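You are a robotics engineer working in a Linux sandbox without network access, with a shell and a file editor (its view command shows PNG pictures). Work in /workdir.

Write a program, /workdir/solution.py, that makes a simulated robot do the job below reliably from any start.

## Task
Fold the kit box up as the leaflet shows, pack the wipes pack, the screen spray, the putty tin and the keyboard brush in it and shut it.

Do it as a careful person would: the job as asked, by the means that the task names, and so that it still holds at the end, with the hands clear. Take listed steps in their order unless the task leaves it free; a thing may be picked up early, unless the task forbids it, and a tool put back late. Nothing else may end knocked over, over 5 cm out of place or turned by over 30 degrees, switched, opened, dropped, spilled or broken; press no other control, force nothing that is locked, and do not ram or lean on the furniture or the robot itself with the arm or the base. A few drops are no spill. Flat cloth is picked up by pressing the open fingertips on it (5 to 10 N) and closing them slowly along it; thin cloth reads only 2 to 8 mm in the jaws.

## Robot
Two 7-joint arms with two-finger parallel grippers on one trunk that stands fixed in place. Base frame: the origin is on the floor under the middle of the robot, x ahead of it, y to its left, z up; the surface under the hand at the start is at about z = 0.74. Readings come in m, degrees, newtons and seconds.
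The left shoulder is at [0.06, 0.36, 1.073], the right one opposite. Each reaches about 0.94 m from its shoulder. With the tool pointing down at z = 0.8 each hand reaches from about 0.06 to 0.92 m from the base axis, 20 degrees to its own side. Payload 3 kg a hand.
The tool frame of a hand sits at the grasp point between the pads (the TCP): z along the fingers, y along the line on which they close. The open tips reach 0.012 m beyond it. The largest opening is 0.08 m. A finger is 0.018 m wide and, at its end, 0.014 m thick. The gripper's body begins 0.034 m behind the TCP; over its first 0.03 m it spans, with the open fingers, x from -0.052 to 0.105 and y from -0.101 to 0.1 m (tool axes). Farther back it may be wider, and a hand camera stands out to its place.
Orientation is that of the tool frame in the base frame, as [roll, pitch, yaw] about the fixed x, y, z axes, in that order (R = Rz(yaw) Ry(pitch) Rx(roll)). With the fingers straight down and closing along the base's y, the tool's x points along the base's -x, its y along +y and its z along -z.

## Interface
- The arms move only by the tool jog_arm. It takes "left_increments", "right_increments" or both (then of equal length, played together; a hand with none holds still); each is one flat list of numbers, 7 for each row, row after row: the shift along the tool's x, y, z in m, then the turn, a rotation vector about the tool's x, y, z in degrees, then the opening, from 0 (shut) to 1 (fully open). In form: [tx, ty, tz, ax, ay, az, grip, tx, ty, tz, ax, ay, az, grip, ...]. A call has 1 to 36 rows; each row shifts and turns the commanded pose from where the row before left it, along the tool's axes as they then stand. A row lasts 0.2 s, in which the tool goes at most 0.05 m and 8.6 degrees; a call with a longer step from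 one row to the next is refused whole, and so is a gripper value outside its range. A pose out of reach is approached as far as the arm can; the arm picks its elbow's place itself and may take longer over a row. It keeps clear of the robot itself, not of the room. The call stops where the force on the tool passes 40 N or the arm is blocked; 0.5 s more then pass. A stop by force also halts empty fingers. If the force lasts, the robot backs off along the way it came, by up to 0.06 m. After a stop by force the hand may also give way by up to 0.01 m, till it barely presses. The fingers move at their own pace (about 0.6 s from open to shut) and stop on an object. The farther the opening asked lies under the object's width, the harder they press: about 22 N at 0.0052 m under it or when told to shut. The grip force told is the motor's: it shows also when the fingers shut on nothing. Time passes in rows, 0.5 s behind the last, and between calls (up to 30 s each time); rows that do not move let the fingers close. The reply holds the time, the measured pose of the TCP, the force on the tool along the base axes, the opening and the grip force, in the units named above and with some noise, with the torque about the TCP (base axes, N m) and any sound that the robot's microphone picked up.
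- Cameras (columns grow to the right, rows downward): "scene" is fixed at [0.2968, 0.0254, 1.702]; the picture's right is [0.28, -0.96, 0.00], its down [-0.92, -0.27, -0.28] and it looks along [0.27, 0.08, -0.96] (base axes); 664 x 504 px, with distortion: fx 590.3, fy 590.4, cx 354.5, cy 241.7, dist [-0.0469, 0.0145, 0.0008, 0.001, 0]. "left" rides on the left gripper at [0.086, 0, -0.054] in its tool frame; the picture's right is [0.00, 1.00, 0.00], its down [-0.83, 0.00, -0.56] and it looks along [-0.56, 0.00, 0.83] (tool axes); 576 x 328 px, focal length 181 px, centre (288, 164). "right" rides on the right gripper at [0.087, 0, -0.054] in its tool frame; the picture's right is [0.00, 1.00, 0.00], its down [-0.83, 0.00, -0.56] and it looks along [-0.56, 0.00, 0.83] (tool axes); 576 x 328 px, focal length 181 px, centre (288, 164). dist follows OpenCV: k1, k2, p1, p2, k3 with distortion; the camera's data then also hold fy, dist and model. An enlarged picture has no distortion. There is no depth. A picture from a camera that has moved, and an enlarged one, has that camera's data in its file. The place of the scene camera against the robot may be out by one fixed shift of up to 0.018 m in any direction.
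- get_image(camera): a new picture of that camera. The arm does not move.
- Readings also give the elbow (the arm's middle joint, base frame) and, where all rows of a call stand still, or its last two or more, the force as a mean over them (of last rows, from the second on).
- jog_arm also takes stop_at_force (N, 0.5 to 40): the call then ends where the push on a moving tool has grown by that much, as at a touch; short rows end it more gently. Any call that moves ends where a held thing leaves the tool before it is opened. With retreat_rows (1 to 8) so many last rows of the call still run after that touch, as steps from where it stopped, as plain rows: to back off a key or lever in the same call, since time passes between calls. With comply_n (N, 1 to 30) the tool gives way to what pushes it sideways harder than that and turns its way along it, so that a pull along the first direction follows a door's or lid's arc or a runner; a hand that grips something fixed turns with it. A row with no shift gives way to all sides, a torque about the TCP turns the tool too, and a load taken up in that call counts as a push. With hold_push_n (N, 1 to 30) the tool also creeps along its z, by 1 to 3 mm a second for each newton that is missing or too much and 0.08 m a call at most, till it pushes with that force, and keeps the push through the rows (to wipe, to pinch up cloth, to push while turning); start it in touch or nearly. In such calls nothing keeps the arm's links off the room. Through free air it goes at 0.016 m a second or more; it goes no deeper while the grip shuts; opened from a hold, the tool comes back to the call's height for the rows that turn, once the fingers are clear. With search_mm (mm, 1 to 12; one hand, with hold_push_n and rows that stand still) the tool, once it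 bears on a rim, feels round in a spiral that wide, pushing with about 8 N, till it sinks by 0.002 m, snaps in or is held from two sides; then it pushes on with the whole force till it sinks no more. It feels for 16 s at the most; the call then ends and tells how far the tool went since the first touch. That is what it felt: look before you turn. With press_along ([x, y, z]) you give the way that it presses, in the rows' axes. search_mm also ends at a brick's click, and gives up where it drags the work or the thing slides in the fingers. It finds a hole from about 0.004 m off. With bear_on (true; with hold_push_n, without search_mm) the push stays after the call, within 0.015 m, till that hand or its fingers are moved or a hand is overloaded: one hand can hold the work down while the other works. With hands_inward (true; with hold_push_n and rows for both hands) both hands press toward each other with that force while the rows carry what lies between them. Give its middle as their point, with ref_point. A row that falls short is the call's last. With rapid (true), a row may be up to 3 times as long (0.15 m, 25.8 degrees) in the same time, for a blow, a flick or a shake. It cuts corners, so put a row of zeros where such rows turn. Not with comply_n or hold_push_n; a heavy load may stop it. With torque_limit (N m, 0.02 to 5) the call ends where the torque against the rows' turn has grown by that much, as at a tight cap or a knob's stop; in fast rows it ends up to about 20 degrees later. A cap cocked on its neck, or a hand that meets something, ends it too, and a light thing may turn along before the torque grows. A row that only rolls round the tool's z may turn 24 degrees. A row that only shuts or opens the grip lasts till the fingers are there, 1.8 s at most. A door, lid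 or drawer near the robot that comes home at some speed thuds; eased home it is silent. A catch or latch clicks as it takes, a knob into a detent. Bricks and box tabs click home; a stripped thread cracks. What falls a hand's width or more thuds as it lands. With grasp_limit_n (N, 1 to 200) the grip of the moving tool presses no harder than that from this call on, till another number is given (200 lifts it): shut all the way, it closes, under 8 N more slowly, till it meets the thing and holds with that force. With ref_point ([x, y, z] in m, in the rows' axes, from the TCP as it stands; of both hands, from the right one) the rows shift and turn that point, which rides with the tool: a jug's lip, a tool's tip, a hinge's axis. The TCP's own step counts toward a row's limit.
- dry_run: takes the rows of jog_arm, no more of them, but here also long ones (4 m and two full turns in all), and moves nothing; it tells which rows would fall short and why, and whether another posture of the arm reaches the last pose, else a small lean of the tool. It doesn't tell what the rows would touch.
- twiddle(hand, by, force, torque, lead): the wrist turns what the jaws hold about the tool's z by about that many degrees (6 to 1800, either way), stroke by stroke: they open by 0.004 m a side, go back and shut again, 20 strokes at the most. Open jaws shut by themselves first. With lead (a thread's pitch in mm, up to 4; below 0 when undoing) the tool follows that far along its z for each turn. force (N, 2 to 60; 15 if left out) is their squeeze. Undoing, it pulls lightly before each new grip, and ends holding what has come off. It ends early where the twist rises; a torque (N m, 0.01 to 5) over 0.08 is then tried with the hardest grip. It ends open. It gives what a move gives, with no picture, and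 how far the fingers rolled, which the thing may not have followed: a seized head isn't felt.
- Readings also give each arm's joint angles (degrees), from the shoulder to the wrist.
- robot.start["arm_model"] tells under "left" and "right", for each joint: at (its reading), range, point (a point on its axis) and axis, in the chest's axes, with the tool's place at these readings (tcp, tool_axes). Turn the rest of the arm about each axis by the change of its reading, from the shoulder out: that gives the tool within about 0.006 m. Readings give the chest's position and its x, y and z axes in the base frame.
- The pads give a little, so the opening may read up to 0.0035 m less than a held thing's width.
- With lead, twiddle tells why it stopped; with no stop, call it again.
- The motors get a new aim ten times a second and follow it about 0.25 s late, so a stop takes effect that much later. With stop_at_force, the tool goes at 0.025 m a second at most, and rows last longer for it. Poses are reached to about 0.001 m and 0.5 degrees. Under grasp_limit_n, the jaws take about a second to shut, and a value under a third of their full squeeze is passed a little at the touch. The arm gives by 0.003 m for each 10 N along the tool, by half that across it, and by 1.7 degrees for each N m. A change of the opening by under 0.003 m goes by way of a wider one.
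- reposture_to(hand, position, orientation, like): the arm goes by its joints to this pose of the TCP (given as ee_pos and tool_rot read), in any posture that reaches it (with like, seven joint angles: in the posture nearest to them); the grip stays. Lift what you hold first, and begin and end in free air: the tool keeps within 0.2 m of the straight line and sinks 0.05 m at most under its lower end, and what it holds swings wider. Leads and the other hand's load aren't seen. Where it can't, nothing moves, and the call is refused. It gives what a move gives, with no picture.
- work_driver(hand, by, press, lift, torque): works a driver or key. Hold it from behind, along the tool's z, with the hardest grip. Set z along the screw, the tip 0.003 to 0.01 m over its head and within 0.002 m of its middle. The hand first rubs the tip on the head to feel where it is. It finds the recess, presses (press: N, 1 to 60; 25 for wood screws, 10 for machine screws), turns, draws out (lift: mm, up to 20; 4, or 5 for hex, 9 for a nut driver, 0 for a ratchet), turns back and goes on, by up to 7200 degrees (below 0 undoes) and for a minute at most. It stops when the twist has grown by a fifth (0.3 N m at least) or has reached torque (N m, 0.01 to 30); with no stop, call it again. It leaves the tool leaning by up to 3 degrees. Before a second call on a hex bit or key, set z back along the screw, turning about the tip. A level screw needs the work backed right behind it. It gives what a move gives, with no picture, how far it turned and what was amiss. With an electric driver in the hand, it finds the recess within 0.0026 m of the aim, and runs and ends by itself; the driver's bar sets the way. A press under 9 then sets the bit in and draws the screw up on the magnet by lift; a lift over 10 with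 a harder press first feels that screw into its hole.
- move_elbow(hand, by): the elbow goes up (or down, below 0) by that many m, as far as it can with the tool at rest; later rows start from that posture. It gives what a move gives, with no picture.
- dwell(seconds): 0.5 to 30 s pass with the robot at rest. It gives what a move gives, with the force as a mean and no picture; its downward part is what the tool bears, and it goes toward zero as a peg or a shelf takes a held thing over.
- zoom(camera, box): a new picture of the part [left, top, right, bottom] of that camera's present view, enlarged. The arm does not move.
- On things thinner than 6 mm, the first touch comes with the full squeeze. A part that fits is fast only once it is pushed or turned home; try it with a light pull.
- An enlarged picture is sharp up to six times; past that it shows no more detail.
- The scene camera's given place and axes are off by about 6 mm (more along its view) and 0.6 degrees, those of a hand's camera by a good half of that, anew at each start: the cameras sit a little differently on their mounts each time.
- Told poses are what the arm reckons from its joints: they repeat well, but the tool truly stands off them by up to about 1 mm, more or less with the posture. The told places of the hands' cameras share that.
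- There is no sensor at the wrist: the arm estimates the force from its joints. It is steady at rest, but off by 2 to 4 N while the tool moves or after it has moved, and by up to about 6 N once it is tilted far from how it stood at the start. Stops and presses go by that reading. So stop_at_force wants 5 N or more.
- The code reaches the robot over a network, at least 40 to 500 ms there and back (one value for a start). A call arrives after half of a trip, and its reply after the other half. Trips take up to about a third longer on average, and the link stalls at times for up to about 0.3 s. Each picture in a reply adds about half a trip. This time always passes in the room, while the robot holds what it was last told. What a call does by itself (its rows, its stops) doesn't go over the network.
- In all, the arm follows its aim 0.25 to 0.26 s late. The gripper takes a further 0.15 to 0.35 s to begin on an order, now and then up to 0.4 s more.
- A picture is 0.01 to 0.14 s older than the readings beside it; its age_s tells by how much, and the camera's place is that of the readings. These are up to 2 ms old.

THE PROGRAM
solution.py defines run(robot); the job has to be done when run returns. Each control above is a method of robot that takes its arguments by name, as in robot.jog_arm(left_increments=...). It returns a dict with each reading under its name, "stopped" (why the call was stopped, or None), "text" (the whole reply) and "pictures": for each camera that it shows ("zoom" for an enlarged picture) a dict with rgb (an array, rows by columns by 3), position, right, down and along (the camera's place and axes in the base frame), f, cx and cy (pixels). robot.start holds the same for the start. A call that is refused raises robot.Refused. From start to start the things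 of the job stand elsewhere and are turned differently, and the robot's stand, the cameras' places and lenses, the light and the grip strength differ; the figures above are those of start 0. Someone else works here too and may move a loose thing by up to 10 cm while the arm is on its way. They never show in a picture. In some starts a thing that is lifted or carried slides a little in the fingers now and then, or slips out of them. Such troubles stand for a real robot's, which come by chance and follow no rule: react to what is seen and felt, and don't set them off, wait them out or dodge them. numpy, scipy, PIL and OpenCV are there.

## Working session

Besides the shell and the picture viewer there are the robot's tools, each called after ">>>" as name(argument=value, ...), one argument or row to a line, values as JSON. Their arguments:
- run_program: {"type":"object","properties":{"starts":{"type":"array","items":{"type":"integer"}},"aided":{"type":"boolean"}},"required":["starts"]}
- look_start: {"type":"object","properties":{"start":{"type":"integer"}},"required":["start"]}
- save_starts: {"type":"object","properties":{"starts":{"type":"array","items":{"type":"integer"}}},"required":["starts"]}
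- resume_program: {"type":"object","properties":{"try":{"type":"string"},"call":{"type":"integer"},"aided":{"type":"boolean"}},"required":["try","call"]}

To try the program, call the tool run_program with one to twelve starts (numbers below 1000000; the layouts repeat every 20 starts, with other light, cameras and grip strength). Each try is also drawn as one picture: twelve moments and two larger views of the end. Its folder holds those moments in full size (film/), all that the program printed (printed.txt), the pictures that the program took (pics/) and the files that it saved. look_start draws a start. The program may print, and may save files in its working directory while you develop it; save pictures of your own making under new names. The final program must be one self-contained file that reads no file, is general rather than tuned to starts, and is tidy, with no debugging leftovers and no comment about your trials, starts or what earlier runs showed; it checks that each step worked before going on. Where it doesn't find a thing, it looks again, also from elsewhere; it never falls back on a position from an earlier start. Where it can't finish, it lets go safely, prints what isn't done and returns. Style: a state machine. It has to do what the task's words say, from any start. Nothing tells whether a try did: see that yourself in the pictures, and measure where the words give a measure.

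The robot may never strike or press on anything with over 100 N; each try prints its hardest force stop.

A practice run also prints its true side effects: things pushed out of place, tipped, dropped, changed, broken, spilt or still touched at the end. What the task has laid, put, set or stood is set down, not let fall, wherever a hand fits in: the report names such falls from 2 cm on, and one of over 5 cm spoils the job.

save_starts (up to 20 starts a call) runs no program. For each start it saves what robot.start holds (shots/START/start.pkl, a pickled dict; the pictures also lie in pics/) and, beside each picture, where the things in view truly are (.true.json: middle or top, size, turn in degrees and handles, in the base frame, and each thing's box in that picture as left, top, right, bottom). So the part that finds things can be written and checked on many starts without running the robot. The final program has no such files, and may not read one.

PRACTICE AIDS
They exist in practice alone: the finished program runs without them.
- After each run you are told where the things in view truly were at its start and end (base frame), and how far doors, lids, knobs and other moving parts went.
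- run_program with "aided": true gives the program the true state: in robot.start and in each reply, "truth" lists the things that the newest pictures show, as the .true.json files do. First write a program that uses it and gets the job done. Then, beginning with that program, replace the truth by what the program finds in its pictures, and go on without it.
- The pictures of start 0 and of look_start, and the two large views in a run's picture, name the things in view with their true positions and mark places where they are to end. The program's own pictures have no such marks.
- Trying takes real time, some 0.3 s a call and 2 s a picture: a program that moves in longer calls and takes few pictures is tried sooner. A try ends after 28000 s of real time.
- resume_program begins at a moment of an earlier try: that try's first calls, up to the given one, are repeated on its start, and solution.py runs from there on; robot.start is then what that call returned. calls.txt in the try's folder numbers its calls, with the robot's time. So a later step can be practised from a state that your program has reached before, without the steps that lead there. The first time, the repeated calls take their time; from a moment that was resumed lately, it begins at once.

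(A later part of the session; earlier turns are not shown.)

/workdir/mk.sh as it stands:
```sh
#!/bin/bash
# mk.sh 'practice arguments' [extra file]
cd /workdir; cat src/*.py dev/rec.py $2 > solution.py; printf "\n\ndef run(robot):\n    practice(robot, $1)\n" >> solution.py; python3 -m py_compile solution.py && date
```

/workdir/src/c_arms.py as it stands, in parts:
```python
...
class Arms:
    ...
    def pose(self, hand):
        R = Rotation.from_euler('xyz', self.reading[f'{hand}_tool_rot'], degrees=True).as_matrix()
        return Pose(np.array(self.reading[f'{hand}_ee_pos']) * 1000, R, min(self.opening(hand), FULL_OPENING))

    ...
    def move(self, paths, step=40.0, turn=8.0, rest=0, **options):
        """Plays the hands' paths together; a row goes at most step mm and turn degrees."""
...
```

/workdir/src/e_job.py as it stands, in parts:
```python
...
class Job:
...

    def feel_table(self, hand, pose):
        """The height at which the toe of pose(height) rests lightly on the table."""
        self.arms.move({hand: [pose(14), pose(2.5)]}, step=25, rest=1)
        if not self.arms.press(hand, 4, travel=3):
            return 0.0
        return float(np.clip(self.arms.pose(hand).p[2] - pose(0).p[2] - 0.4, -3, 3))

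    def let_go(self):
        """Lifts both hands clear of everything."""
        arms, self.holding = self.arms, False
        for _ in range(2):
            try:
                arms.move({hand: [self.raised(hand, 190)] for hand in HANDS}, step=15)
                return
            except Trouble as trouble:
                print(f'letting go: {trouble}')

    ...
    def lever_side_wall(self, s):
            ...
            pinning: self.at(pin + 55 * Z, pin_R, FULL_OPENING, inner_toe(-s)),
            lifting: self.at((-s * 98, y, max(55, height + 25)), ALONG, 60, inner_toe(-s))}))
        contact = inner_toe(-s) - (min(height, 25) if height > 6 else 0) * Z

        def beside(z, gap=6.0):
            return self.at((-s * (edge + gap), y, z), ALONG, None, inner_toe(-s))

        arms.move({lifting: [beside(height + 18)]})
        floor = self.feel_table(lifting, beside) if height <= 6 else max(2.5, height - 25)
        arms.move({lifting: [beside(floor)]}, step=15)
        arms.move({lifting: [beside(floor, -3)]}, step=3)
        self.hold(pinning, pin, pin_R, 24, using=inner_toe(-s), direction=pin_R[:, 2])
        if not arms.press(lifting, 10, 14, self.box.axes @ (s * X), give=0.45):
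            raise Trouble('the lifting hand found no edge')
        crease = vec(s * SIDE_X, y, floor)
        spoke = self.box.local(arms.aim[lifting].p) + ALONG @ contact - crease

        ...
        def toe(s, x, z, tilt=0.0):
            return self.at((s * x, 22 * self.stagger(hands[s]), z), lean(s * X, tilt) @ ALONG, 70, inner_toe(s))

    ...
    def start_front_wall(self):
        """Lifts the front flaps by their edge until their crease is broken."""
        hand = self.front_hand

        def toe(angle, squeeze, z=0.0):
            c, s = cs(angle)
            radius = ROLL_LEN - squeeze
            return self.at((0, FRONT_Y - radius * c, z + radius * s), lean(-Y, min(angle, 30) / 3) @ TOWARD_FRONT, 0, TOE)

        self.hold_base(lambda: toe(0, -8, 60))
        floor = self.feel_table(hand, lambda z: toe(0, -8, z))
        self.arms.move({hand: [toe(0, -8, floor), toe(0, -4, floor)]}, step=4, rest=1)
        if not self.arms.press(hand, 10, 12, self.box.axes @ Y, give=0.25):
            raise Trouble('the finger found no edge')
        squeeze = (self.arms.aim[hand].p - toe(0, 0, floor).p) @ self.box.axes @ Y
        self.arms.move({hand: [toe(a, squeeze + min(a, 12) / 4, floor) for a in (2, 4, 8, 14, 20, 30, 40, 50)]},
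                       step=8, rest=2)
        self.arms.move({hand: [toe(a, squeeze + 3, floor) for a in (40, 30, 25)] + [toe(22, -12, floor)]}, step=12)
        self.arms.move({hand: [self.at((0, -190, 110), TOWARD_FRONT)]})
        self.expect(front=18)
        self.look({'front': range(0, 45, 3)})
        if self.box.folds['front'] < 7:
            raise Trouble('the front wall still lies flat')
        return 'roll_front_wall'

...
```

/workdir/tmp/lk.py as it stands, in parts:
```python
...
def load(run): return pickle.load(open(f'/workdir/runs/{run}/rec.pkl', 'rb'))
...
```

```bash
cd /workdir && cat > tmp/felt.py <<'E'
import pickle,sys,glob,numpy as np
for f in sorted(glob.glob('/workdir/runs/0[56]*/rec.pkl')):
    try: R=pickle.load(open(f,'rb'))
    except Exception as e: continue
    if not isinstance(R,dict) or 'calls' not in R: continue
    out=[]
    for i,(n,kw,rep) in enumerate(R['calls'],1):
        if n!='jog_arm': continue
        for h in ('left','right'):
            if h+'_increments' in kw:
                inc=np.array(kw[h+'_increments']).reshape(-1,7)
                z=rep[h+'_ee_pos'][2]*1000-752; fz=rep[h+'_ft_force'][2]; r=rep[h+'_tool_rot']
                if z<3.6 and fz>2.5 and abs(r[1])<1 and abs(abs(r[0])-180)<1 and abs(inc[:,:2]).max()<1e-4: out.append(f"{h[0]}{z:.1f}/{fz:.0f}N")
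    print(f.split('/')[3],' '.join(out))
E
python3 tmp/felt.py; python3 - <<'E'
import pickle,json,glob,numpy as np
zs=[]
for k in range(20):
    f=glob.glob(f'/workdir/shots/{k}/**/*scene*.true.json',recursive=True)
    if not f: continue
    T=json.load(open(f[0]))
    T=T if isinstance(T,list) else T.get('things') or T
    print(k,[(t['name'][:10],t['centre'][2]) for t in T if 'centre' in t and ('putty' in t['name'] or t['name']=='kit box')])
E
```

```text
058_start0 r0.2/3N
058_start12 
059_start0 r0.1/4N r0.2/5N r0.2/5N r0.2/4N r0.3/5N r0.3/5N r0.3/3N r0.1/6N r0.1/6N r0.1/3N
059_start10 
059_start12 
059_start6 
060_start4 r0.2/6N
061_start0 r0.1/6N r0.1/3N r0.3/6N r0.3/6N r0.3/3N r0.3/3N r0.0/6N r0.0/6N r0.0/6N r0.0/4N r0.0/4N l2.9/13N l2.8/19N r0.1/4N
061_start1 l0.3/7N l0.2/5N l0.3/6N r0.0/5N r0.0/4N l2.9/13N l2.9/17N l2.8/22N
061_start12 l0.4/6N r0.9/3N r0.9/4N
062_start1 l0.0/6N l0.0/4N l2.8/12N l2.7/21N l2.7/23N r0.1/3N r0.1/8N r0.1/6N
062_start10 r0.5/5N
062_start12 
062_start6 
063_start10 r0.4/7N r0.4/4N
063_start12 l0.3/8N l0.3/4N l0.3/4N
063_start5 l-0.2/3N
063_start6 l0.4/7N l0.4/7N l0.4/4N
064_start12 
065_start12 l0.4/4N
065_start5 l-0.1/4N l2.5/12N l2.5/14N l2.5/14N l2.4/17N r0.3/6N
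065_start6 
0 [('kit box', 0.741), ('putty tin', 0.75)]
1 [('kit box', 0.741), ('putty tin', 0.75)]
2 [('kit box', 0.741), ('putty tin', 0.75)]
3 [('kit box', 0.741), ('putty tin', 0.75)]
4 [('kit box', 0.741), ('putty tin', 0.75)]
5 [('kit box', 0.741), ('putty tin', 0.75)]
6 [('kit box', 0.741), ('putty tin', 0.75)]
7 [('kit box', 0.741), ('putty tin', 0.75)]
8 [('kit box', 0.741), ('putty tin', 0.75)]
9 [('kit box', 0.741), ('putty tin', 0.75)]
10 [('kit box', 0.741), ('putty tin', 0.75)]
11 [('kit box', 0.741), ('putty tin', 0.75)]
12 [('kit box', 0.741), ('putty tin', 0.75)]
13 [('kit box', 0.741), ('putty tin', 0.75)]
14 [('kit box', 0.741), ('putty tin', 0.75)]
15 [('kit box', 0.741), ('putty tin', 0.75)]
16 [('kit box', 0.741), ('putty tin', 0.75)]
17 [('kit box', 0.741), ('putty tin', 0.75)]
18 [('kit box', 0.741), ('putty tin', 0.75)]
19 [('kit box', 0.741), ('putty tin', 0.75)]
```

```bash
cd /workdir && python3 - <<'E'
import re
p='src/e_job.py'; s=open(p).read()
a=s.index("    def feel_table"); b=s.index("    def let_go")
s=s[:a]+'''    def skim(self, hand, pose):
        """Lowers the toe of pose(height) to just over the table, where it slides freely; tells that height."""
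        self.arms.move({hand: [pose(14), pose(2.5)]}, step=25, rest=1)
        height = 0.8 + self.arms.aim[hand].p[2] - self.arms.pose(hand).p[2]
        self.arms.move({hand: [pose(height)]}, step=0.6)
        return height

'''+s[b:]
s=s.replace("self.feel_table(","self.skim(")
s=s.replace("""        floor = self.skim(lifting, beside) if height <= 6 else max(2.5, height - 25)
        arms.move({lifting: [beside(floor)]}, step=15)
        arms.move({lifting: [beside(floor, -3)]}, step=3)
""","""        floor = self.skim(lifting, beside) if height <= 6 else max(2.5, height - 25)
        arms.move({lifting: [beside(floor)]}, step=15)
        arms.move({lifting: [beside(floor, -3)]}, step=3)
""")
s=s.replace("[toe(0, -8, floor), toe(0, -4, floor)]","[toe(0, -4, floor)]")
open(p,'w').write(s)
E
./mk.sh "stop='roll_front_wall'"
```

```text
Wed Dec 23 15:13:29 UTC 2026
```

>>> run_program(
  starts=[12,6,5,1],
  aided=true,
)

```text
start 12: the program ran to its end; ended at 109 s after 66 calls; force stops 0; side effects: none; picture: runs/066_start12/film.png
truly, at the start (base frame, m): kit box middle [0.458, 0.203, 0.741], turned 161.0 degrees; wipes pack middle [0.649, 0.096, 0.75], turned -141.0 degrees; kit box inside top [0.457, 0.202, 0.743], turned 161.0 degrees; screen spray middle [0.734, 0.301, 0.75], turned -113.0 degrees; putty tin middle [0.682, -0.079, 0.75], turned -61.0 degrees; keyboard brush middle [0.639, -0.175, 0.749], turned 162.0 degrees; kit box left lid wing middle [0.475, -0.031, 0.741], turned to 0.0 degrees (shut 90.0, open 0.0); kit box inner wall middle [0.512, 0.358, 0.741], turned to -0.0 degrees (shut 90.0, open 0.0); kit box wall top middle [0.503, 0.332, 0.741], turned to -0.0 degrees (shut 90.0, open 0.0); kit box lid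 flap middle [0.355, -0.09, 0.741], turned to 0.0 degrees (shut 90.0, open 0.0); kit box left back ear middle [0.52, 0.067, 0.741], turned to 0.0 degrees (shut 90.0, open 0.0); kit box lid middle [0.388, 0.003, 0.741], turned to 0.0 degrees (shut 90.0, open 0.0); kit box front wall middle [0.494, 0.306, 0.741], turned to -0.0 degrees (shut 90.0, open 0.0); kit box left front ear middle [0.592, 0.273, 0.741], turned to -0.0 degrees (shut 90.0, open 0.0); kit box right front ear middle [0.396, 0.341, 0.741], turned to -0.0 degrees (shut 90.0, open 0.0); kit box back wall middle [0.422, 0.101, 0.741], turned to -0.0 degrees (shut 90.0, open 0.0)
truly, at the end (base frame, m): kit box middle [0.463, 0.201, 0.742], turned 161.0 degrees; wipes pack middle [0.649, 0.096, 0.75], turned -141.0 degrees; kit box inside top [0.463, 0.2, 0.743], turned 161.0 degrees; screen spray middle [0.734, 0.301, 0.75], turned -113.0 degrees; putty tin middle [0.682, -0.079, 0.75], turned -61.0 degrees; keyboard brush middle [0.639, -0.175, 0.749], turned 162.0 degrees; kit box right side middle [0.385, 0.229, 0.766], turned to 81.7 degrees (shut 90.0, open 0.0); kit box left side middle [0.541, 0.174, 0.766], turned to 82.5 degrees (shut 90.0, open 0.0); kit box left back ear middle [0.506, 0.072, 0.766], turned to -0.8 degrees (shut 90.0, open 0.0); kit box right front ear middle [0.421, 0.333, 0.766], turned to -0.9 degrees (shut 90.0, open 0.0); kit box right back ear middle [0.349, 0.127, 0.766], turned to -0.9 degrees (shut 90.0, open 0.0); kit box left front ear middle [0.578, 0.278, 0.766], turned to -0.9 degrees (shut 90.0, open 0.0); kit box back wall middle [0.427, 0.099, 0.742], turned to -0.0 degrees (shut 90.0, open 0.0); kit box front wall middle [0.499, 0.304, 0.742], turned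 to 0.0 degrees (shut 90.0, open 0.0); kit box wall top middle [0.509, 0.33, 0.742], turned to -0.0 degrees (shut 90.0, open 0.0); kit box inner wall middle [0.518, 0.356, 0.742], turned to -0.0 degrees (shut 90.0, open 0.0)
truly, parts that move: kit box left lid wing turns from 90 (shut) to 0 (open) degrees: 0 at the start, 0 to 3.6 on the way, 1.3 at the end; kit box inner wall turns from 90 (shut) to 0 (open) degrees: -0 at the start, -0 to -0 on the way, -0 at the end; kit box wall top turns from 90 (shut) to 0 (open) degrees: -0 at the start, -0 to -0 on the way, -0 at the end; kit box lid flap turns from 90 (shut) to 0 (open) degrees: 0 at the start, 0 to 0 on the way, 0 at the end; kit box left back ear turns from 90 (shut) to 0 (open) degrees: 0 at the start, -5.9 to 1.2 on the way, -0.8 at the end; kit box lid turns from 90 (shut) to 0 (open) degrees: 0 at the start, 0 to 0 on the way, 0 at the end; kit box front wall turns from 90 (shut) to 0 (open) degrees: -0 at the start, -0 to 3.5 on the way, 0 at the end; kit box left front ear turns from 90 (shut) to 0 (open) degrees: -0 at the start, -5.7 to -0 on the way, -0.9 at the end
== survey #8 t=12 gap 68('bar', 'bar') fmax 2 sw[30, 28]
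  look #15 sh0.88/232 err[0.1 0.9] 0.3 
  look #32 sh0.67/136 err[1.  0.2] 0.8 fw=11/12 nw=10/9
  look #35 sh0.84/222 err[1.  2.1] 0.9 fw=11/12 nw=8/9
  look #52 sh0.76/192 err[-0.1  2.6] 0.6 fw=17/17 nw=16/14
== start_side_walls #52 t=79 gap 11('j6', 'cam') fmax 25 sw[-35, 50]
  look #55 sh0.84/219 err[1.1 1.6] 0.4 fw=16/17 nw=14/14
  look #59 sh0.66/150 err[0.1 1.2] 0.1 fw=129/136 nw=72/127
  look #66 sh0.84/279 err[0.2 0.8] 0.2 fw=84/82 nw=51/82
TROUBLE fold_side_walls a side wall did not come up
 at #66 t=108 F[-109 -21 86][-0 2 -1]w70 D[108 23 86][-1 -1 -0]w70 fbe=-1 ffe=-1 fw=82 nbe=-1 nfe=-1 nw=82 box[-0.2 -0.8  2. ] tilt0
== fold_side_walls #66 t=108 gap 45('block', 'cam') fmax 7 sw[-20, 49]

start 6: the program ran to its end; ended at 162 s after 109 calls; force stops 0; side effects: kit box is still touched; kit box lid is still touched; picture: runs/066_start6/film.png
truly, at the start (base frame, m): kit box middle [0.437, 0.152, 0.741], turned -19.0 degrees; wipes pack middle [0.673, 0.162, 0.75], turned -25.0 degrees; kit box inside top [0.437, 0.153, 0.743], turned -19.0 degrees; screen spray middle [0.684, 0.266, 0.75], turned -118.0 degrees; putty tin middle [0.668, -0.069, 0.75], turned -42.0 degrees; keyboard brush middle [0.586, 0.046, 0.749], turned 2.0 degrees; kit box right front ear middle [0.499, 0.014, 0.741], turned to -0.0 degrees (shut 90.0, open 0.0); kit box inner wall middle [0.383, -0.004, 0.741], turned to -0.0 degrees (shut 90.0, open 0.0); kit box wall top middle [0.392, 0.022, 0.741], turned to -0.0 degrees (shut 90.0, open 0.0); kit box left lid wing middle [0.418, 0.386, 0.741], turned to 0.0 degrees (shut 90.0, open 0.0); kit box left back ear middle [0.374, 0.288, 0.741], turned to 0.0 degrees (shut 90.0, open 0.0); kit box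 front wall middle [0.401, 0.049, 0.741], turned to -0.0 degrees (shut 90.0, open 0.0); kit box lid middle [0.506, 0.352, 0.741], turned to -0.0 degrees (shut 90.0, open 0.0); kit box back wall middle [0.472, 0.255, 0.741], turned to -0.0 degrees (shut 90.0, open 0.0); kit box right side middle [0.535, 0.118, 0.741], turned to -0.0 degrees (shut 90.0, open 0.0); kit box left side middle [0.339, 0.185, 0.741], turned to -0.0 degrees (shut 90.0, open 0.0)
truly, at the end (base frame, m): kit box middle [0.432, 0.156, 0.741], turned -22.0 degrees; wipes pack middle [0.673, 0.162, 0.75], turned -25.0 degrees; kit box inside top [0.432, 0.158, 0.743], turned -22.0 degrees; screen spray middle [0.684, 0.266, 0.75], turned -118.0 degrees; putty tin middle [0.668, -0.069, 0.75], turned -42.0 degrees; keyboard brush middle [0.561, 0.056, 0.749], turned 2.0 degrees; kit box right back ear middle [0.551, 0.224, 0.765], turned to -1.0 degrees (shut 90.0, open 0.0); kit box back wall middle [0.473, 0.257, 0.741], turned to 0.0 degrees (shut 90.0, open 0.0); kit box right side middle [0.51, 0.124, 0.766], turned to 77.3 degrees (shut 90.0, open 0.0); kit box inner wall middle [0.369, 0.005, 0.746], turned to -1.4 degrees (shut 90.0, open 0.0); kit box lid middle [0.513, 0.353, 0.741], turned to 0.0 degrees (shut 90.0, open 0.0); kit box right lid wing middle [0.6, 0.32, 0.742], turned to 1.2 degrees (shut 90.0, open 0.0); kit box wall top middle [0.379, 0.03, 0.745], turned to -1.6 degrees (shut 90.0, open 0.0); kit box front wall middle [0.39, 0.056, 0.743], turned to 4.1 degrees (shut 90.0, open 0.0); kit box left front ear middle [0.341, 0.091, 0.771], turned to 60.8 degrees (shut 90.0, open 0.0); kit box right front ear middle [0.45, 0.045, 0.771], turned to 58.8 degrees (shut 90.0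, open 0.0)
truly, parts that move: kit box right front ear turns from 90 (shut) to 0 (open) degrees: -0 at the start, -3.9 to 114.8 on the way, 58.8 at the end; kit box inner wall turns from 90 (shut) to 0 (open) degrees: -0 at the start, -1.4 to -0 on the way, -1.4 at the end; kit box wall top turns from 90 (shut) to 0 (open) degrees: -0 at the start, -1.6 to -0 on the way, -1.6 at the end; kit box left lid wing turns from 90 (shut) to 0 (open) degrees: 0 at the start, 0 to 2.2 on the way, 1.4 at the end; kit box left back ear turns from 90 (shut) to 0 (open) degrees: 0 at the start, -6.7 to 0.9 on the way, -0.7 at the end; kit box front wall turns from 90 (shut) to 0 (open) degrees: -0 at the start, -0 to 4.3 on the way, 4.1 at the end; kit box lid turns from 90 (shut) to 0 (open) degrees: -0 at the start, -0 to -0 on the way, 0 at the end; kit box back wall turns from 90 (shut) to 0 (open) degrees: -0 at the start, -0 to 13.5 on the way, 0 at the end
== survey #8 t=10 gap 68('bar', 'bar') fmax 3 sw[30, 31]
  look #14 sh0.86/258 err[-0.4 -0.2] -0.1 
  look #32 sh0.66/161 err[-0.2 -1.2] -0.4 fw=9/13 nw=8/6
  look #35 sh0.76/224 err[-0.4 -0.2] -0.4 fw=13/13 nw=7/6
  look #49 sh0.75/214 err[-1.2 -0.2] -0.7 fw=16/16 nw=5/4
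  look #53 sh0.75/219 err[-0.9  0.3] -0.8 fw=17/16 nw=5/4
  look #69 sh0.79/213 err[-0.6  0.6] -0.5 fw=26/27 nw=14/13
== start_side_walls #69 t=93 gap 26('j6', 'cam') fmax 32 sw[-38, 52]
  look #72 sh0.79/230 err[ 0.3 -1. ] -0.4 fw=23/27 nw=12/13
  look #76 sh0.87/251 err[-1.7 -0.2] -0.4 fw=126/125 nw=138/137 nfe=0/-3 nbe=0/-3
== fold_side_walls #83 t=125 gap 42('block', 'cam') fmax 21 sw[49, 48]
  look #87 sh0.85/204 err[-0.8  2. ] -0.5 fw=83/82 nw=84
  look #99 sh0.96/122 err[-1.6  1.7] -0.4 fw=80/79 ffe=60/59 nw=81 nfe=60/61
== fold_front_ears #99 t=148 gap 35('bar', 'block') fmax 18 sw[51, 56]
  look #109 sh0.98/136 err[-2.1  1.5] -0.5 fr=3/4 fw=79/77 ffe=61 nw=80 nfe=60/61
TROUBLE start_front_wall the front wall still lies flat
 at #109 t=162 F[1 -191 122][-2 1 -1]w0 D[43 100 15][1 4 16]w80 fbe=-1 fw=77 fw=1 fr=4 in=-1 nbe=-1 nfe=61 ri=-2 box[ 2.1 -1.5  1. ] tilt0
== start_front_wall #109 t=162 gap 125('bar', 'block') fmax 18 sw[50, 55]

start 5: the program ran to its end; ended at 157 s after 85 calls; force stops 0; side effects: kit box is still touched; kit box lid is still touched; picture: runs/066_start5/film.png
truly, at the start (base frame, m): kit box middle [0.416, -0.025, 0.741], turned -18.0 degrees; wipes pack middle [0.655, 0.117, 0.75], turned 100.0 degrees; kit box inside top [0.417, -0.023, 0.743], turned -18.0 degrees; screen spray middle [0.666, 0.242, 0.75], turned -11.0 degrees; putty tin middle [0.603, -0.117, 0.75], turned -88.0 degrees; keyboard brush middle [0.681, -0.043, 0.749], turned 9.0 degrees; kit box lid flap middle [0.51, 0.272, 0.741], turned to 0.0 degrees (shut 90.0, open 0.0); kit box lid middle [0.48, 0.177, 0.741], turned to 0.0 degrees (shut 90.0, open 0.0); kit box right lid wing middle [0.57, 0.152, 0.741], turned to 0.0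 degrees (shut 90.0, open 0.0); kit box left lid wing middle [0.392, 0.209, 0.741], turned to 0.0 degrees (shut 90.0, open 0.0); kit box right front ear middle [0.482, -0.161, 0.741], turned to -0.0 degrees (shut 90.0, open 0.0); kit box back wall middle [0.449, 0.079, 0.741], turned to -0.0 degrees (shut 90.0, open 0.0); kit box right back ear middle [0.548, 0.047, 0.741], turned to 0.0 degrees (shut 90.0, open 0.0); kit box wall top middle [0.375, -0.155, 0.741], turned to -0.0 degrees (shut 90.0, open 0.0); kit box front wall middle [0.384, -0.129, 0.741], turned to -0.0 degrees (shut 90.0, open 0.0); kit box inner wall middle [0.367, -0.182, 0.741], turned to 0.0 degrees (shut 90.0, open 0.0)
truly, at the end (base frame, m): kit box middle [0.414, -0.021, 0.742], turned -19.0 degrees; wipes pack middle [0.655, 0.117, 0.75], turned 100.0 degrees; kit box inside top [0.414, -0.02, 0.743], turned -19.0 degrees; screen spray middle [0.666, 0.242, 0.75], turned -11.0 degrees; putty tin middle [0.603, -0.117, 0.75], turned -88.0 degrees; keyboard brush middle [0.681, -0.043, 0.749], turned 9.0 degrees; kit box back wall middle [0.449, 0.081, 0.741], turned to -0.0 degrees (shut 90.0, open 0.0); kit box right back ear middle [0.528, 0.053, 0.765], turned to -0.9 degrees (shut 90.0, open 0.0); kit box inner wall middle [0.36, -0.176, 0.742], turned to -1.5 degrees (shut 90.0, open 0.0); kit box wall top middle [0.369, -0.15, 0.742], turned to 2.7 degrees (shut 90.0, open 0.0); kit box front wall middle [0.378, -0.124, 0.742], turned to 0.0 degrees (shut 90.0, open 0.0); kit box right side middle [0.492, -0.049, 0.766], turned to 79.5 degrees (shut 90.0, open 0.0); kit box lid middle [0.483, 0.179, 0.741], turned to 0.0 degrees (shut 90.0, open 0.0); kit box left front ear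 middle [0.326, -0.092, 0.771], turned to 59.4 degrees (shut 90.0, open 0.0); kit box right front ear middle [0.438, -0.132, 0.77], turned to 57.1 degrees (shut 90.0, open 0.0); kit box left back ear middle [0.369, 0.109, 0.765], turned to -0.9 degrees (shut 90.0, open 0.0)
truly, parts that move: kit box lid flap turns from 90 (shut) to 0 (open) degrees: 0 at the start, 0 to 0 on the way, 0 at the end; kit box lid turns from 90 (shut) to 0 (open) degrees: 0 at the start, 0 to 0 on the way, 0 at the end; kit box right lid wing turns from 90 (shut) to 0 (open) degrees: 0 at the start, 0 to 1.3 on the way, 1.3 at the end; kit box left lid wing turns from 90 (shut) to 0 (open) degrees: 0 at the start, 0 to 2.5 on the way, 1.3 at the end; kit box right front ear turns from 90 (shut) to 0 (open) degrees: -0 at the start, -4.3 to 110.5 on the way, 57.1 at the end; kit box back wall turns from 90 (shut) to 0 (open) degrees: -0 at the start, -0 to 13.4 on the way, -0 at the end; kit box right back ear turns from 90 (shut) to 0 (open) degrees: 0 at the start, -4.5 to 0.2 on the way, -0.9 at the end; kit box wall top turns from 90 (shut) to 0 (open) degrees: -0 at the start, -0 to 2.7 on the way, 2.7 at the end
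== survey #8 t=13 gap 68('bar', 'bar') fmax 3 sw[29, 29]
  look #13 sh0.97/286 err[-0.6  0. ] 0.4 
  look #29 sh0.87/218 err[-0.2 -1.9] -0.4 fw=11/13 nw=3/3
  look #32 sh0.89/269 err[-0.4 -1.3] -0.4 fw=12/13 nw=3/3
  look #45 sh0.88/248 err[-0.3 -0.8] -0.1 fw=17/18 nw=12/13
== start_side_walls #45 t=75 gap 45('wrist', 'cam') fmax 27 sw[44, 50]
  look #48 sh0.90/266 err[-0.2 -0.9] -0.0 fw=17/18 nw=13/13
  look #52 sh0.80/220 err[-1.2  0.2] -0.5 fw=128/129 nw=135/134
== fold_side_walls #57 t=105 gap 44('block', 'cam') fmax 7 sw[45, 47]
  look #61 sh0.85/224 err[-1.3  0.1] -0.1 fw=85/82 nw=83
  look #74 sh0.96/117 err[-1.9  1.1] -0.2 fw=81/80 ffe=60/57 nw=79 nfe=60/60
== fold_front_ears #74 t=134 gap 36('bar', 'block') fmax 19 sw[49, 38]
   ! 85 ["stopped in row 1 (right hand): the arm was blocked (arm near the robot's body); the commanded pose is now the measured one"]
TROUBLE start_front_wall a move ended early: stopped in row 1 (right hand): the arm was blocked (arm near the robot's body); the commanded pose is now the measured one
 at #85 t=157 F[1 -198 62][0 0 -0]w0 D[42 101 15][-1 -0 2]w80 fbe=-1 ffe=57 fw=80 in=-2 nbe=-1 nfe=59 ri=3 box[2.2 1.1 1. ] tilt0
== start_front_wall #85 t=157 gap 122('bar', 'block') fmax 15 sw[49, 8]

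start 1: the program ran to its end; ended at 162 s after 89 calls; force stops 0; side effects: kit box is still touched; kit box lid is still touched; picture: runs/066_start1/film.png
truly, at the start (base frame, m): kit box middle [0.563, 0.041, 0.741], turned -6.0 degrees; wipes pack middle [0.794, 0.116, 0.75], turned 81.0 degrees; kit box inside top [0.563, 0.043, 0.743], turned -6.0 degrees; screen spray middle [0.781, 0.29, 0.75], turned 24.0 degrees; putty tin middle [0.743, -0.104, 0.75], turned -140.0 degrees; keyboard brush middle [0.803, -0.006, 0.749], turned -148.0 degrees; kit box inner wall middle [0.546, -0.122, 0.741], turned to 0.0 degrees (shut 90.0, open 0.0); kit box wall top middle [0.549, -0.095, 0.741], turned to -0.0 degrees (shut 90.0, open 0.0); kit box front wall middle [0.552, -0.067, 0.741], turned to -0.0 degrees (shut 90.0, open 0.0); kit box left front ear middle [0.449, -0.057, 0.741], turned to -0.0 degrees (shut 90.0, open 0.0); kit box lid middle [0.586, 0.252, 0.741], turned to 0.0 degrees (shut 90.0, open 0.0); kit box lid flap middle [0.596, 0.351, 0.741], turned to 0.0 degrees (shut 90.0, open 0.0); kit box right front ear middle [0.655, -0.079, 0.741], turned to -0.0 degrees (shut 90.0, open 0.0); kit box right lid wing middle [0.679, 0.246, 0.741], turned to 0.0 degrees (shut 90.0, open 0.0); kit box left lid wing middle [0.493, 0.265, 0.741], turned to 0.0 degrees (shut 90.0, open 0.0); kit box back wall middle [0.575, 0.149, 0.741], turned to -0.0 degrees (shut 90.0, open 0.0)
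truly, at the end (base frame, m): kit box middle [0.576, 0.043, 0.741], turned -8.0 degrees; wipes pack middle [0.794, 0.116, 0.75], turned 81.0 degrees; kit box inside top [0.576, 0.044, 0.743], turned -8.0 degrees; screen spray middle [0.781, 0.29, 0.75], turned 24.0 degrees; putty tin middle [0.743, -0.104, 0.75], turned -140.0 degrees; keyboard brush middle [0.803, -0.006, 0.749], turned -148.0 degrees; kit box right back ear middle [0.674, 0.138, 0.765], turned to -0.9 degrees (shut 90.0, open 0.0); kit box back wall middle [0.591, 0.15, 0.741], turned to 0.0 degrees (shut 90.0, open 0.0); kit box right side middle [0.658, 0.031, 0.766], turned to 79.8 degrees (shut 90.0, open 0.0); kit box lid middle [0.605, 0.253, 0.741], turned to 0.0 degrees (shut 90.0, open 0.0); kit box inner wall middle [0.553, -0.12, 0.743], turned to -1.6 degrees (shut 90.0, open 0.0); kit box right lid wing middle [0.698, 0.243, 0.742], turned to 1.2 degrees (shut 90.0, open 0.0); kit box left back ear middle [0.507, 0.162, 0.765], turned to -1.1 degrees (shut 90.0, open 0.0); kit box wall top middle [0.557, -0.093, 0.742], turned to 4.3 degrees (shut 90.0, open 0.0); kit box left front ear middle [0.503, -0.044, 0.771], turned to 59.5 degrees (shut 90.0, open 0.0); kit box front wall middle [0.561, -0.065, 0.742], turned to 0.1 degrees (shut 90.0, open 0.0)
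truly, parts that move: kit box inner wall turns from 90 (shut) to 0 (open) degrees: 0 at the start, -1.6 to 0 on the way, -1.6 at the end; kit box wall top turns from 90 (shut) to 0 (open) degrees: -0 at the start, -0 to 4.3 on the way, 4.3 at the end; kit box front wall turns from 90 (shut) to 0 (open) degrees: -0 at the start, -0 to 3.9 on the way, 0.1 at the end; kit box left front ear turns from 90 (shut) to 0 (open) degrees: -0 at the start, -2.5 to 114.8 on the way, 59.5 at the end; kit box lid turns from 90 (shut) to 0 (open) degrees: 0 at the start, 0 to 0 on the way, 0 at the end; kit box lid flap turns from 90 (shut) to 0 (open) degrees: 0 at the start, 0 to 0 on the way, 0 at the end; kit box right front ear turns from 90 (shut) to 0 (open) degrees: -0 at the start, -9.2 to 109.7 on the way, 57 at the end; kit box right lid wing turns from 90 (shut) to 0 (open) degrees: 0 at the start, 0 to 1.3 on the way, 1.2 at the end
== survey #8 t=12 gap 68('bar', 'bar') fmax 1 sw[29, 31]
  look #13 sh0.97/297 err[-0.7 -0.1] -0.1 
  look #31 sh0.87/223 err[-0.6 -2.6] -0.2 fw=11/14 nw=2/1
  look #34 sh0.89/272 err[-0.7 -2.3] -0.2 fw=12/14 nw=2/1
  look #47 sh0.93/263 err[-0.6 -2. ] 0.2 fw=17/19 nw=13/13
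== start_side_walls #47 t=78 gap 46('wrist', 'cam') fmax 24 sw[46, 53]
  look #50 sh0.90/268 err[-0.6 -2.3] 0.3 fw=17/19 nw=13/13
  look #54 sh0.80/236 err[-1.6 -1.5] -0.5 fw=136/140 ffe=0/-6 fbe=0/-7 nw=116/114
== fold_side_walls #58 t=108 gap 35('block', 'cam') fmax 7 sw[47, 52]
  look #62 sh0.90/247 err[-1.7  0.7] -0.0 fw=85/84 nw=81
  look #75 sh0.98/123 err[-1.8  0.7] -0.1 fw=82/80 ffe=45/57 nw=77 nfe=60/60
== fold_front_ears #75 t=137 gap 38('bar', 'block') fmax 19 sw[51, 57]
  look #89 sh0.97/132 err[-1.7  0.4] -0.1 fr=2/0 ri=0/4 fw=81/80 ffe=45 nw=79 nfe=60/60
TROUBLE start_front_wall the front wall still lies flat
 at #89 t=160 F[-1 -193 122][0 -1 0]w0 D[42 100 15][-1 4 17]w80 fbe=-1 fw=80 fw=1 in=-2 nbe=-1 nfe=60 ri=4 box[ 1.7 -0.4  1. ] tilt0
== start_front_wall #89 t=160 gap 123('bar', 'block') fmax 19 sw[51, 56]
```

```bash
cd /workdir && cat dev/e13.py; cat dev/e16.py; python3 tmp/cl.py 066_start1 76 90
```

```text
def run(robot):
    b = resumed(robot)
    b.zoom_at(b.P(0, -80, 20), 0.10); b.box()
    TR = Rx(15) @ Rz(90) @ DOWN; XL = 42
    b.go(left=[at(b, (-130, 30, 130), DOWN, w=80), at(b, (XL, 100, 100), DOWN), at(b, (XL, 100, 6), DOWN)], right=[at(b, (130, -50, 130), Rz(180) @ DOWN, w=0), at(b, (120, -170, 100), TR)], settle=1)
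    press(b, 'left', 20); b.box()
    for sg, name in ((1, 'right'), (-1, 'left')):
        def ear(ph, extra=0, z=25):
            c, s = cs(ph); off = 17 * abs(c) + 8.6 * abs(s) + 1.5 + extra
            return at(b, (sg * (78.8 + 30 * cs(77)[0] - 36 * s + off * c), -80.7 - 36 * c - off * s, z), TR)
        b.go(right=[ear(-10, 12, 90), ear(-10, 12)], settle=0)
        b.go(right=[ear(p) for p in (0, 20, 40, 60, 80, 100, 115)], step=0.015, settle=1); b.log('e115')
        b.go(right=[ear(p) for p in (100, 80, 60, 40)] + [ear(35, 10, 90)], step=0.02); b.log('rel')
    T0 = Rz(90) @ DOWN; TOE = (-8.6, 0, 12)
    def toe(y, z, beta=0): return at(b, (0, y, z), Rx(beta) @ T0, TOE, 0)
    b.go(right=[toe(-195, 100), toe(-193, 4)], settle=2)
    press(b, 'right', 4); z0 = b.B(b.pose('right')[0])[2] - 12 + 0.2
    b.go(right=toe(-191, z0), step=0.002, settle=2)
    def arc(a, r=102 - 6): return toe(-84 - r * cs(a)[0], z0 + r * cs(a)[1], min(a, 30) / 3)
    b.go(right=arc(0), step=0.002, settle=1)
    b.go(right=[arc(a) for a in (4, 8, 14, 20, 30, 40, 50)], step=0.012, settle=1); b.log('a50')
    b.go(right=[arc(a) for a in (40, 30, 25)] + [arc(22, 112)], step=0.012, settle=1); b.log('rel')
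    W = 30; XR = -40
    def B(y, z, w=W): return at(b, (XR, y, z), DOWN, (0, w / 2 + 14.3, 12), w)
    def chain(a, T, d):
        return np.array([-84 - 49.2 * cs(a)[0] - d * cs(T)[0] - 1.5 * cs(T)[1], 1.5 + 49.2 * cs(a)[1] + d * cs(T)[1] - 1.5 * cs(T)[0]])
    def face(a, T, beta=-18, drop=14):
        e = chain(a, T, 55) + drop * np.array([cs(beta)[1], -cs(beta)[0]])
        return B(e[0] + 2.5, e[1])
    b.go(right=[B(-205, 45), B(-198, 18)], settle=1)
    b.go(right=[face(*p) for p in ((14, 21), (20, 35), (24, 50), (26, 65), (26, 80), (26, 95), (26, 108))], step=0.01, settle=1); b.log('T108')
    def on(a, T): e = chain(a, T, 41); return B(e[0] + 2 * cs(T)[1], e[1] + 1.5 * cs(T)[0])
    b.go(right=[on(45, 118), on(60, 130), on(72, 146), on(80, 162)], step=0.01, settle=1); b.log('80,162')
    b.go(right=[on(86, 172), on(92, 180)], step=0.005, settle=1); b.log('92,180')
    def straddle(yA, z, w): return at(b, (XR, yA + w / 2, z), DOWN, w=w)
    b.go(right=[straddle(-87, 46, 30)], step=0.003, settle=1); b.log('z46')
    b.go(right=[straddle(-83, 38, 30)], step=0.003, settle=1); b.log('z38')
    b.go(right=[straddle(-83, 25, 28), straddle(-83, 14, 24)], step=0.005, settle=1); b.log('z14')
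    b.go(right=[straddle(-84, 14, w) for w in (18, 12)] + [(None, None, 0)], step=0.005, settle=3); b.log('shut')
    b.go(right=[(None, None, 0.3)], settle=3); b.log('opened'); b.go(right=shift(b, 'right', (0, 0, 100)), settle=1); b.log('off')
    robot.get_image(camera='right')

def run(robot):
    b = resumed(robot)
    b.zoom_at(b.P(0, -60, 20), 0.1); b.box()
    T0 = Rz(90) @ DOWN
    b.go(right=[at(b, (0, -81, 100), DOWN, w=0), at(b, (0, -81, 56), DOWN)], settle=1); b.log('above')
    for F in (8, 8, 8):
        press(b, 'right', F); b.log('pressed')
    print(b.last['text'])
    b.go(right=shift(b, 'right', (0, 0, 40)), settle=1); b.log('off')
    b.go(right=[at(b, (0, -200, 150), DOWN)], left=[at(b, (0, 60, 150), Rz(90) @ DOWN), at(b, (0, 0, 60), Rz(90) @ DOWN)], settle=1)
    robot.get_image(camera='left')
    b.take(robot.zoom(camera='left', box=[168, 0, 408, 137]))
76 jog2 F[-0.2 -202.4 71.8][-0 -1 1]w0 D[41.8 100.4 14.9][-4 2 18]w80 box=[2 -1 1] fbe=-1 flw=1 fs=80 nbe=-1 nfe=60 tilt=0
77 jog4 F[-0.1 -202.4 14.8][0 -0 -0]w0 D[41.8 100.4 14.9][-3 1 18]w80 box=[2 -1 1] fbe=-1 ffe=57 flw=1 fs=80 nfe=60 tilt=0
78 jog4 F[0 -203.2 12.3][1 1 -0]w0 D[41.9 100.4 14.9][-3 1 18]w80
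79 jog2 F[-0.3 -199.3 12.6][1 0 -0]w0 D[41.9 100.4 14.9][-3 0 18]w80
80 jog3 F[-0.1 -196.5 12.5][2 -2 -1]w0 D[41.9 100.4 14.9][-3 1 17]w80
81 jog2 F[0.1 -196.2 12.3][0 -7 1]w0 D[42 100.6 14.9][-2 1 18]w80
82 jog2 F[0.2 -196.1 12.3][-0 -7 0]w0 D[42.2 100.9 15.1][-2 1 18]w80
83 jog2 F[0.3 -195.5 12.1][2 -6 0]w0 D[42.5 101.4 15.1][-1 2 17]w80 box=[2 0 1] fbe=-1 ffe=57 flw=1 fs=80 nfe=60 tilt=0
84 jog2 F[0.4 -195.2 12.1][-1 -9 1]w0 D[42.6 101.7 15 ][-1 2 17]w80
85 jog17 F[0.1 -157 83.8][-0 -1 -1]w0 D[43.2 102.3 15.1][-1 5 18]w80 box=[2 1 1] fbe=-1 ffe=57 flw=1 fs=80 inn=-2 nfe=60 rim=4 tilt=0
86 jog7 F[-0.3 -200.1 54.1][-0 1 0]w0 D[43.2 102.1 15.1][-0 4 17]w80
87 jog2 F[-0.5 -190.8 121.8][0 -1 0]w0 D[43.2 102 15.1][-1 4 17]w80 box=[2 1 1] fbe=-1 flw=1 fs=80 inn=-2 nbe=-1 nfe=60 rim=4 tilt=0
```

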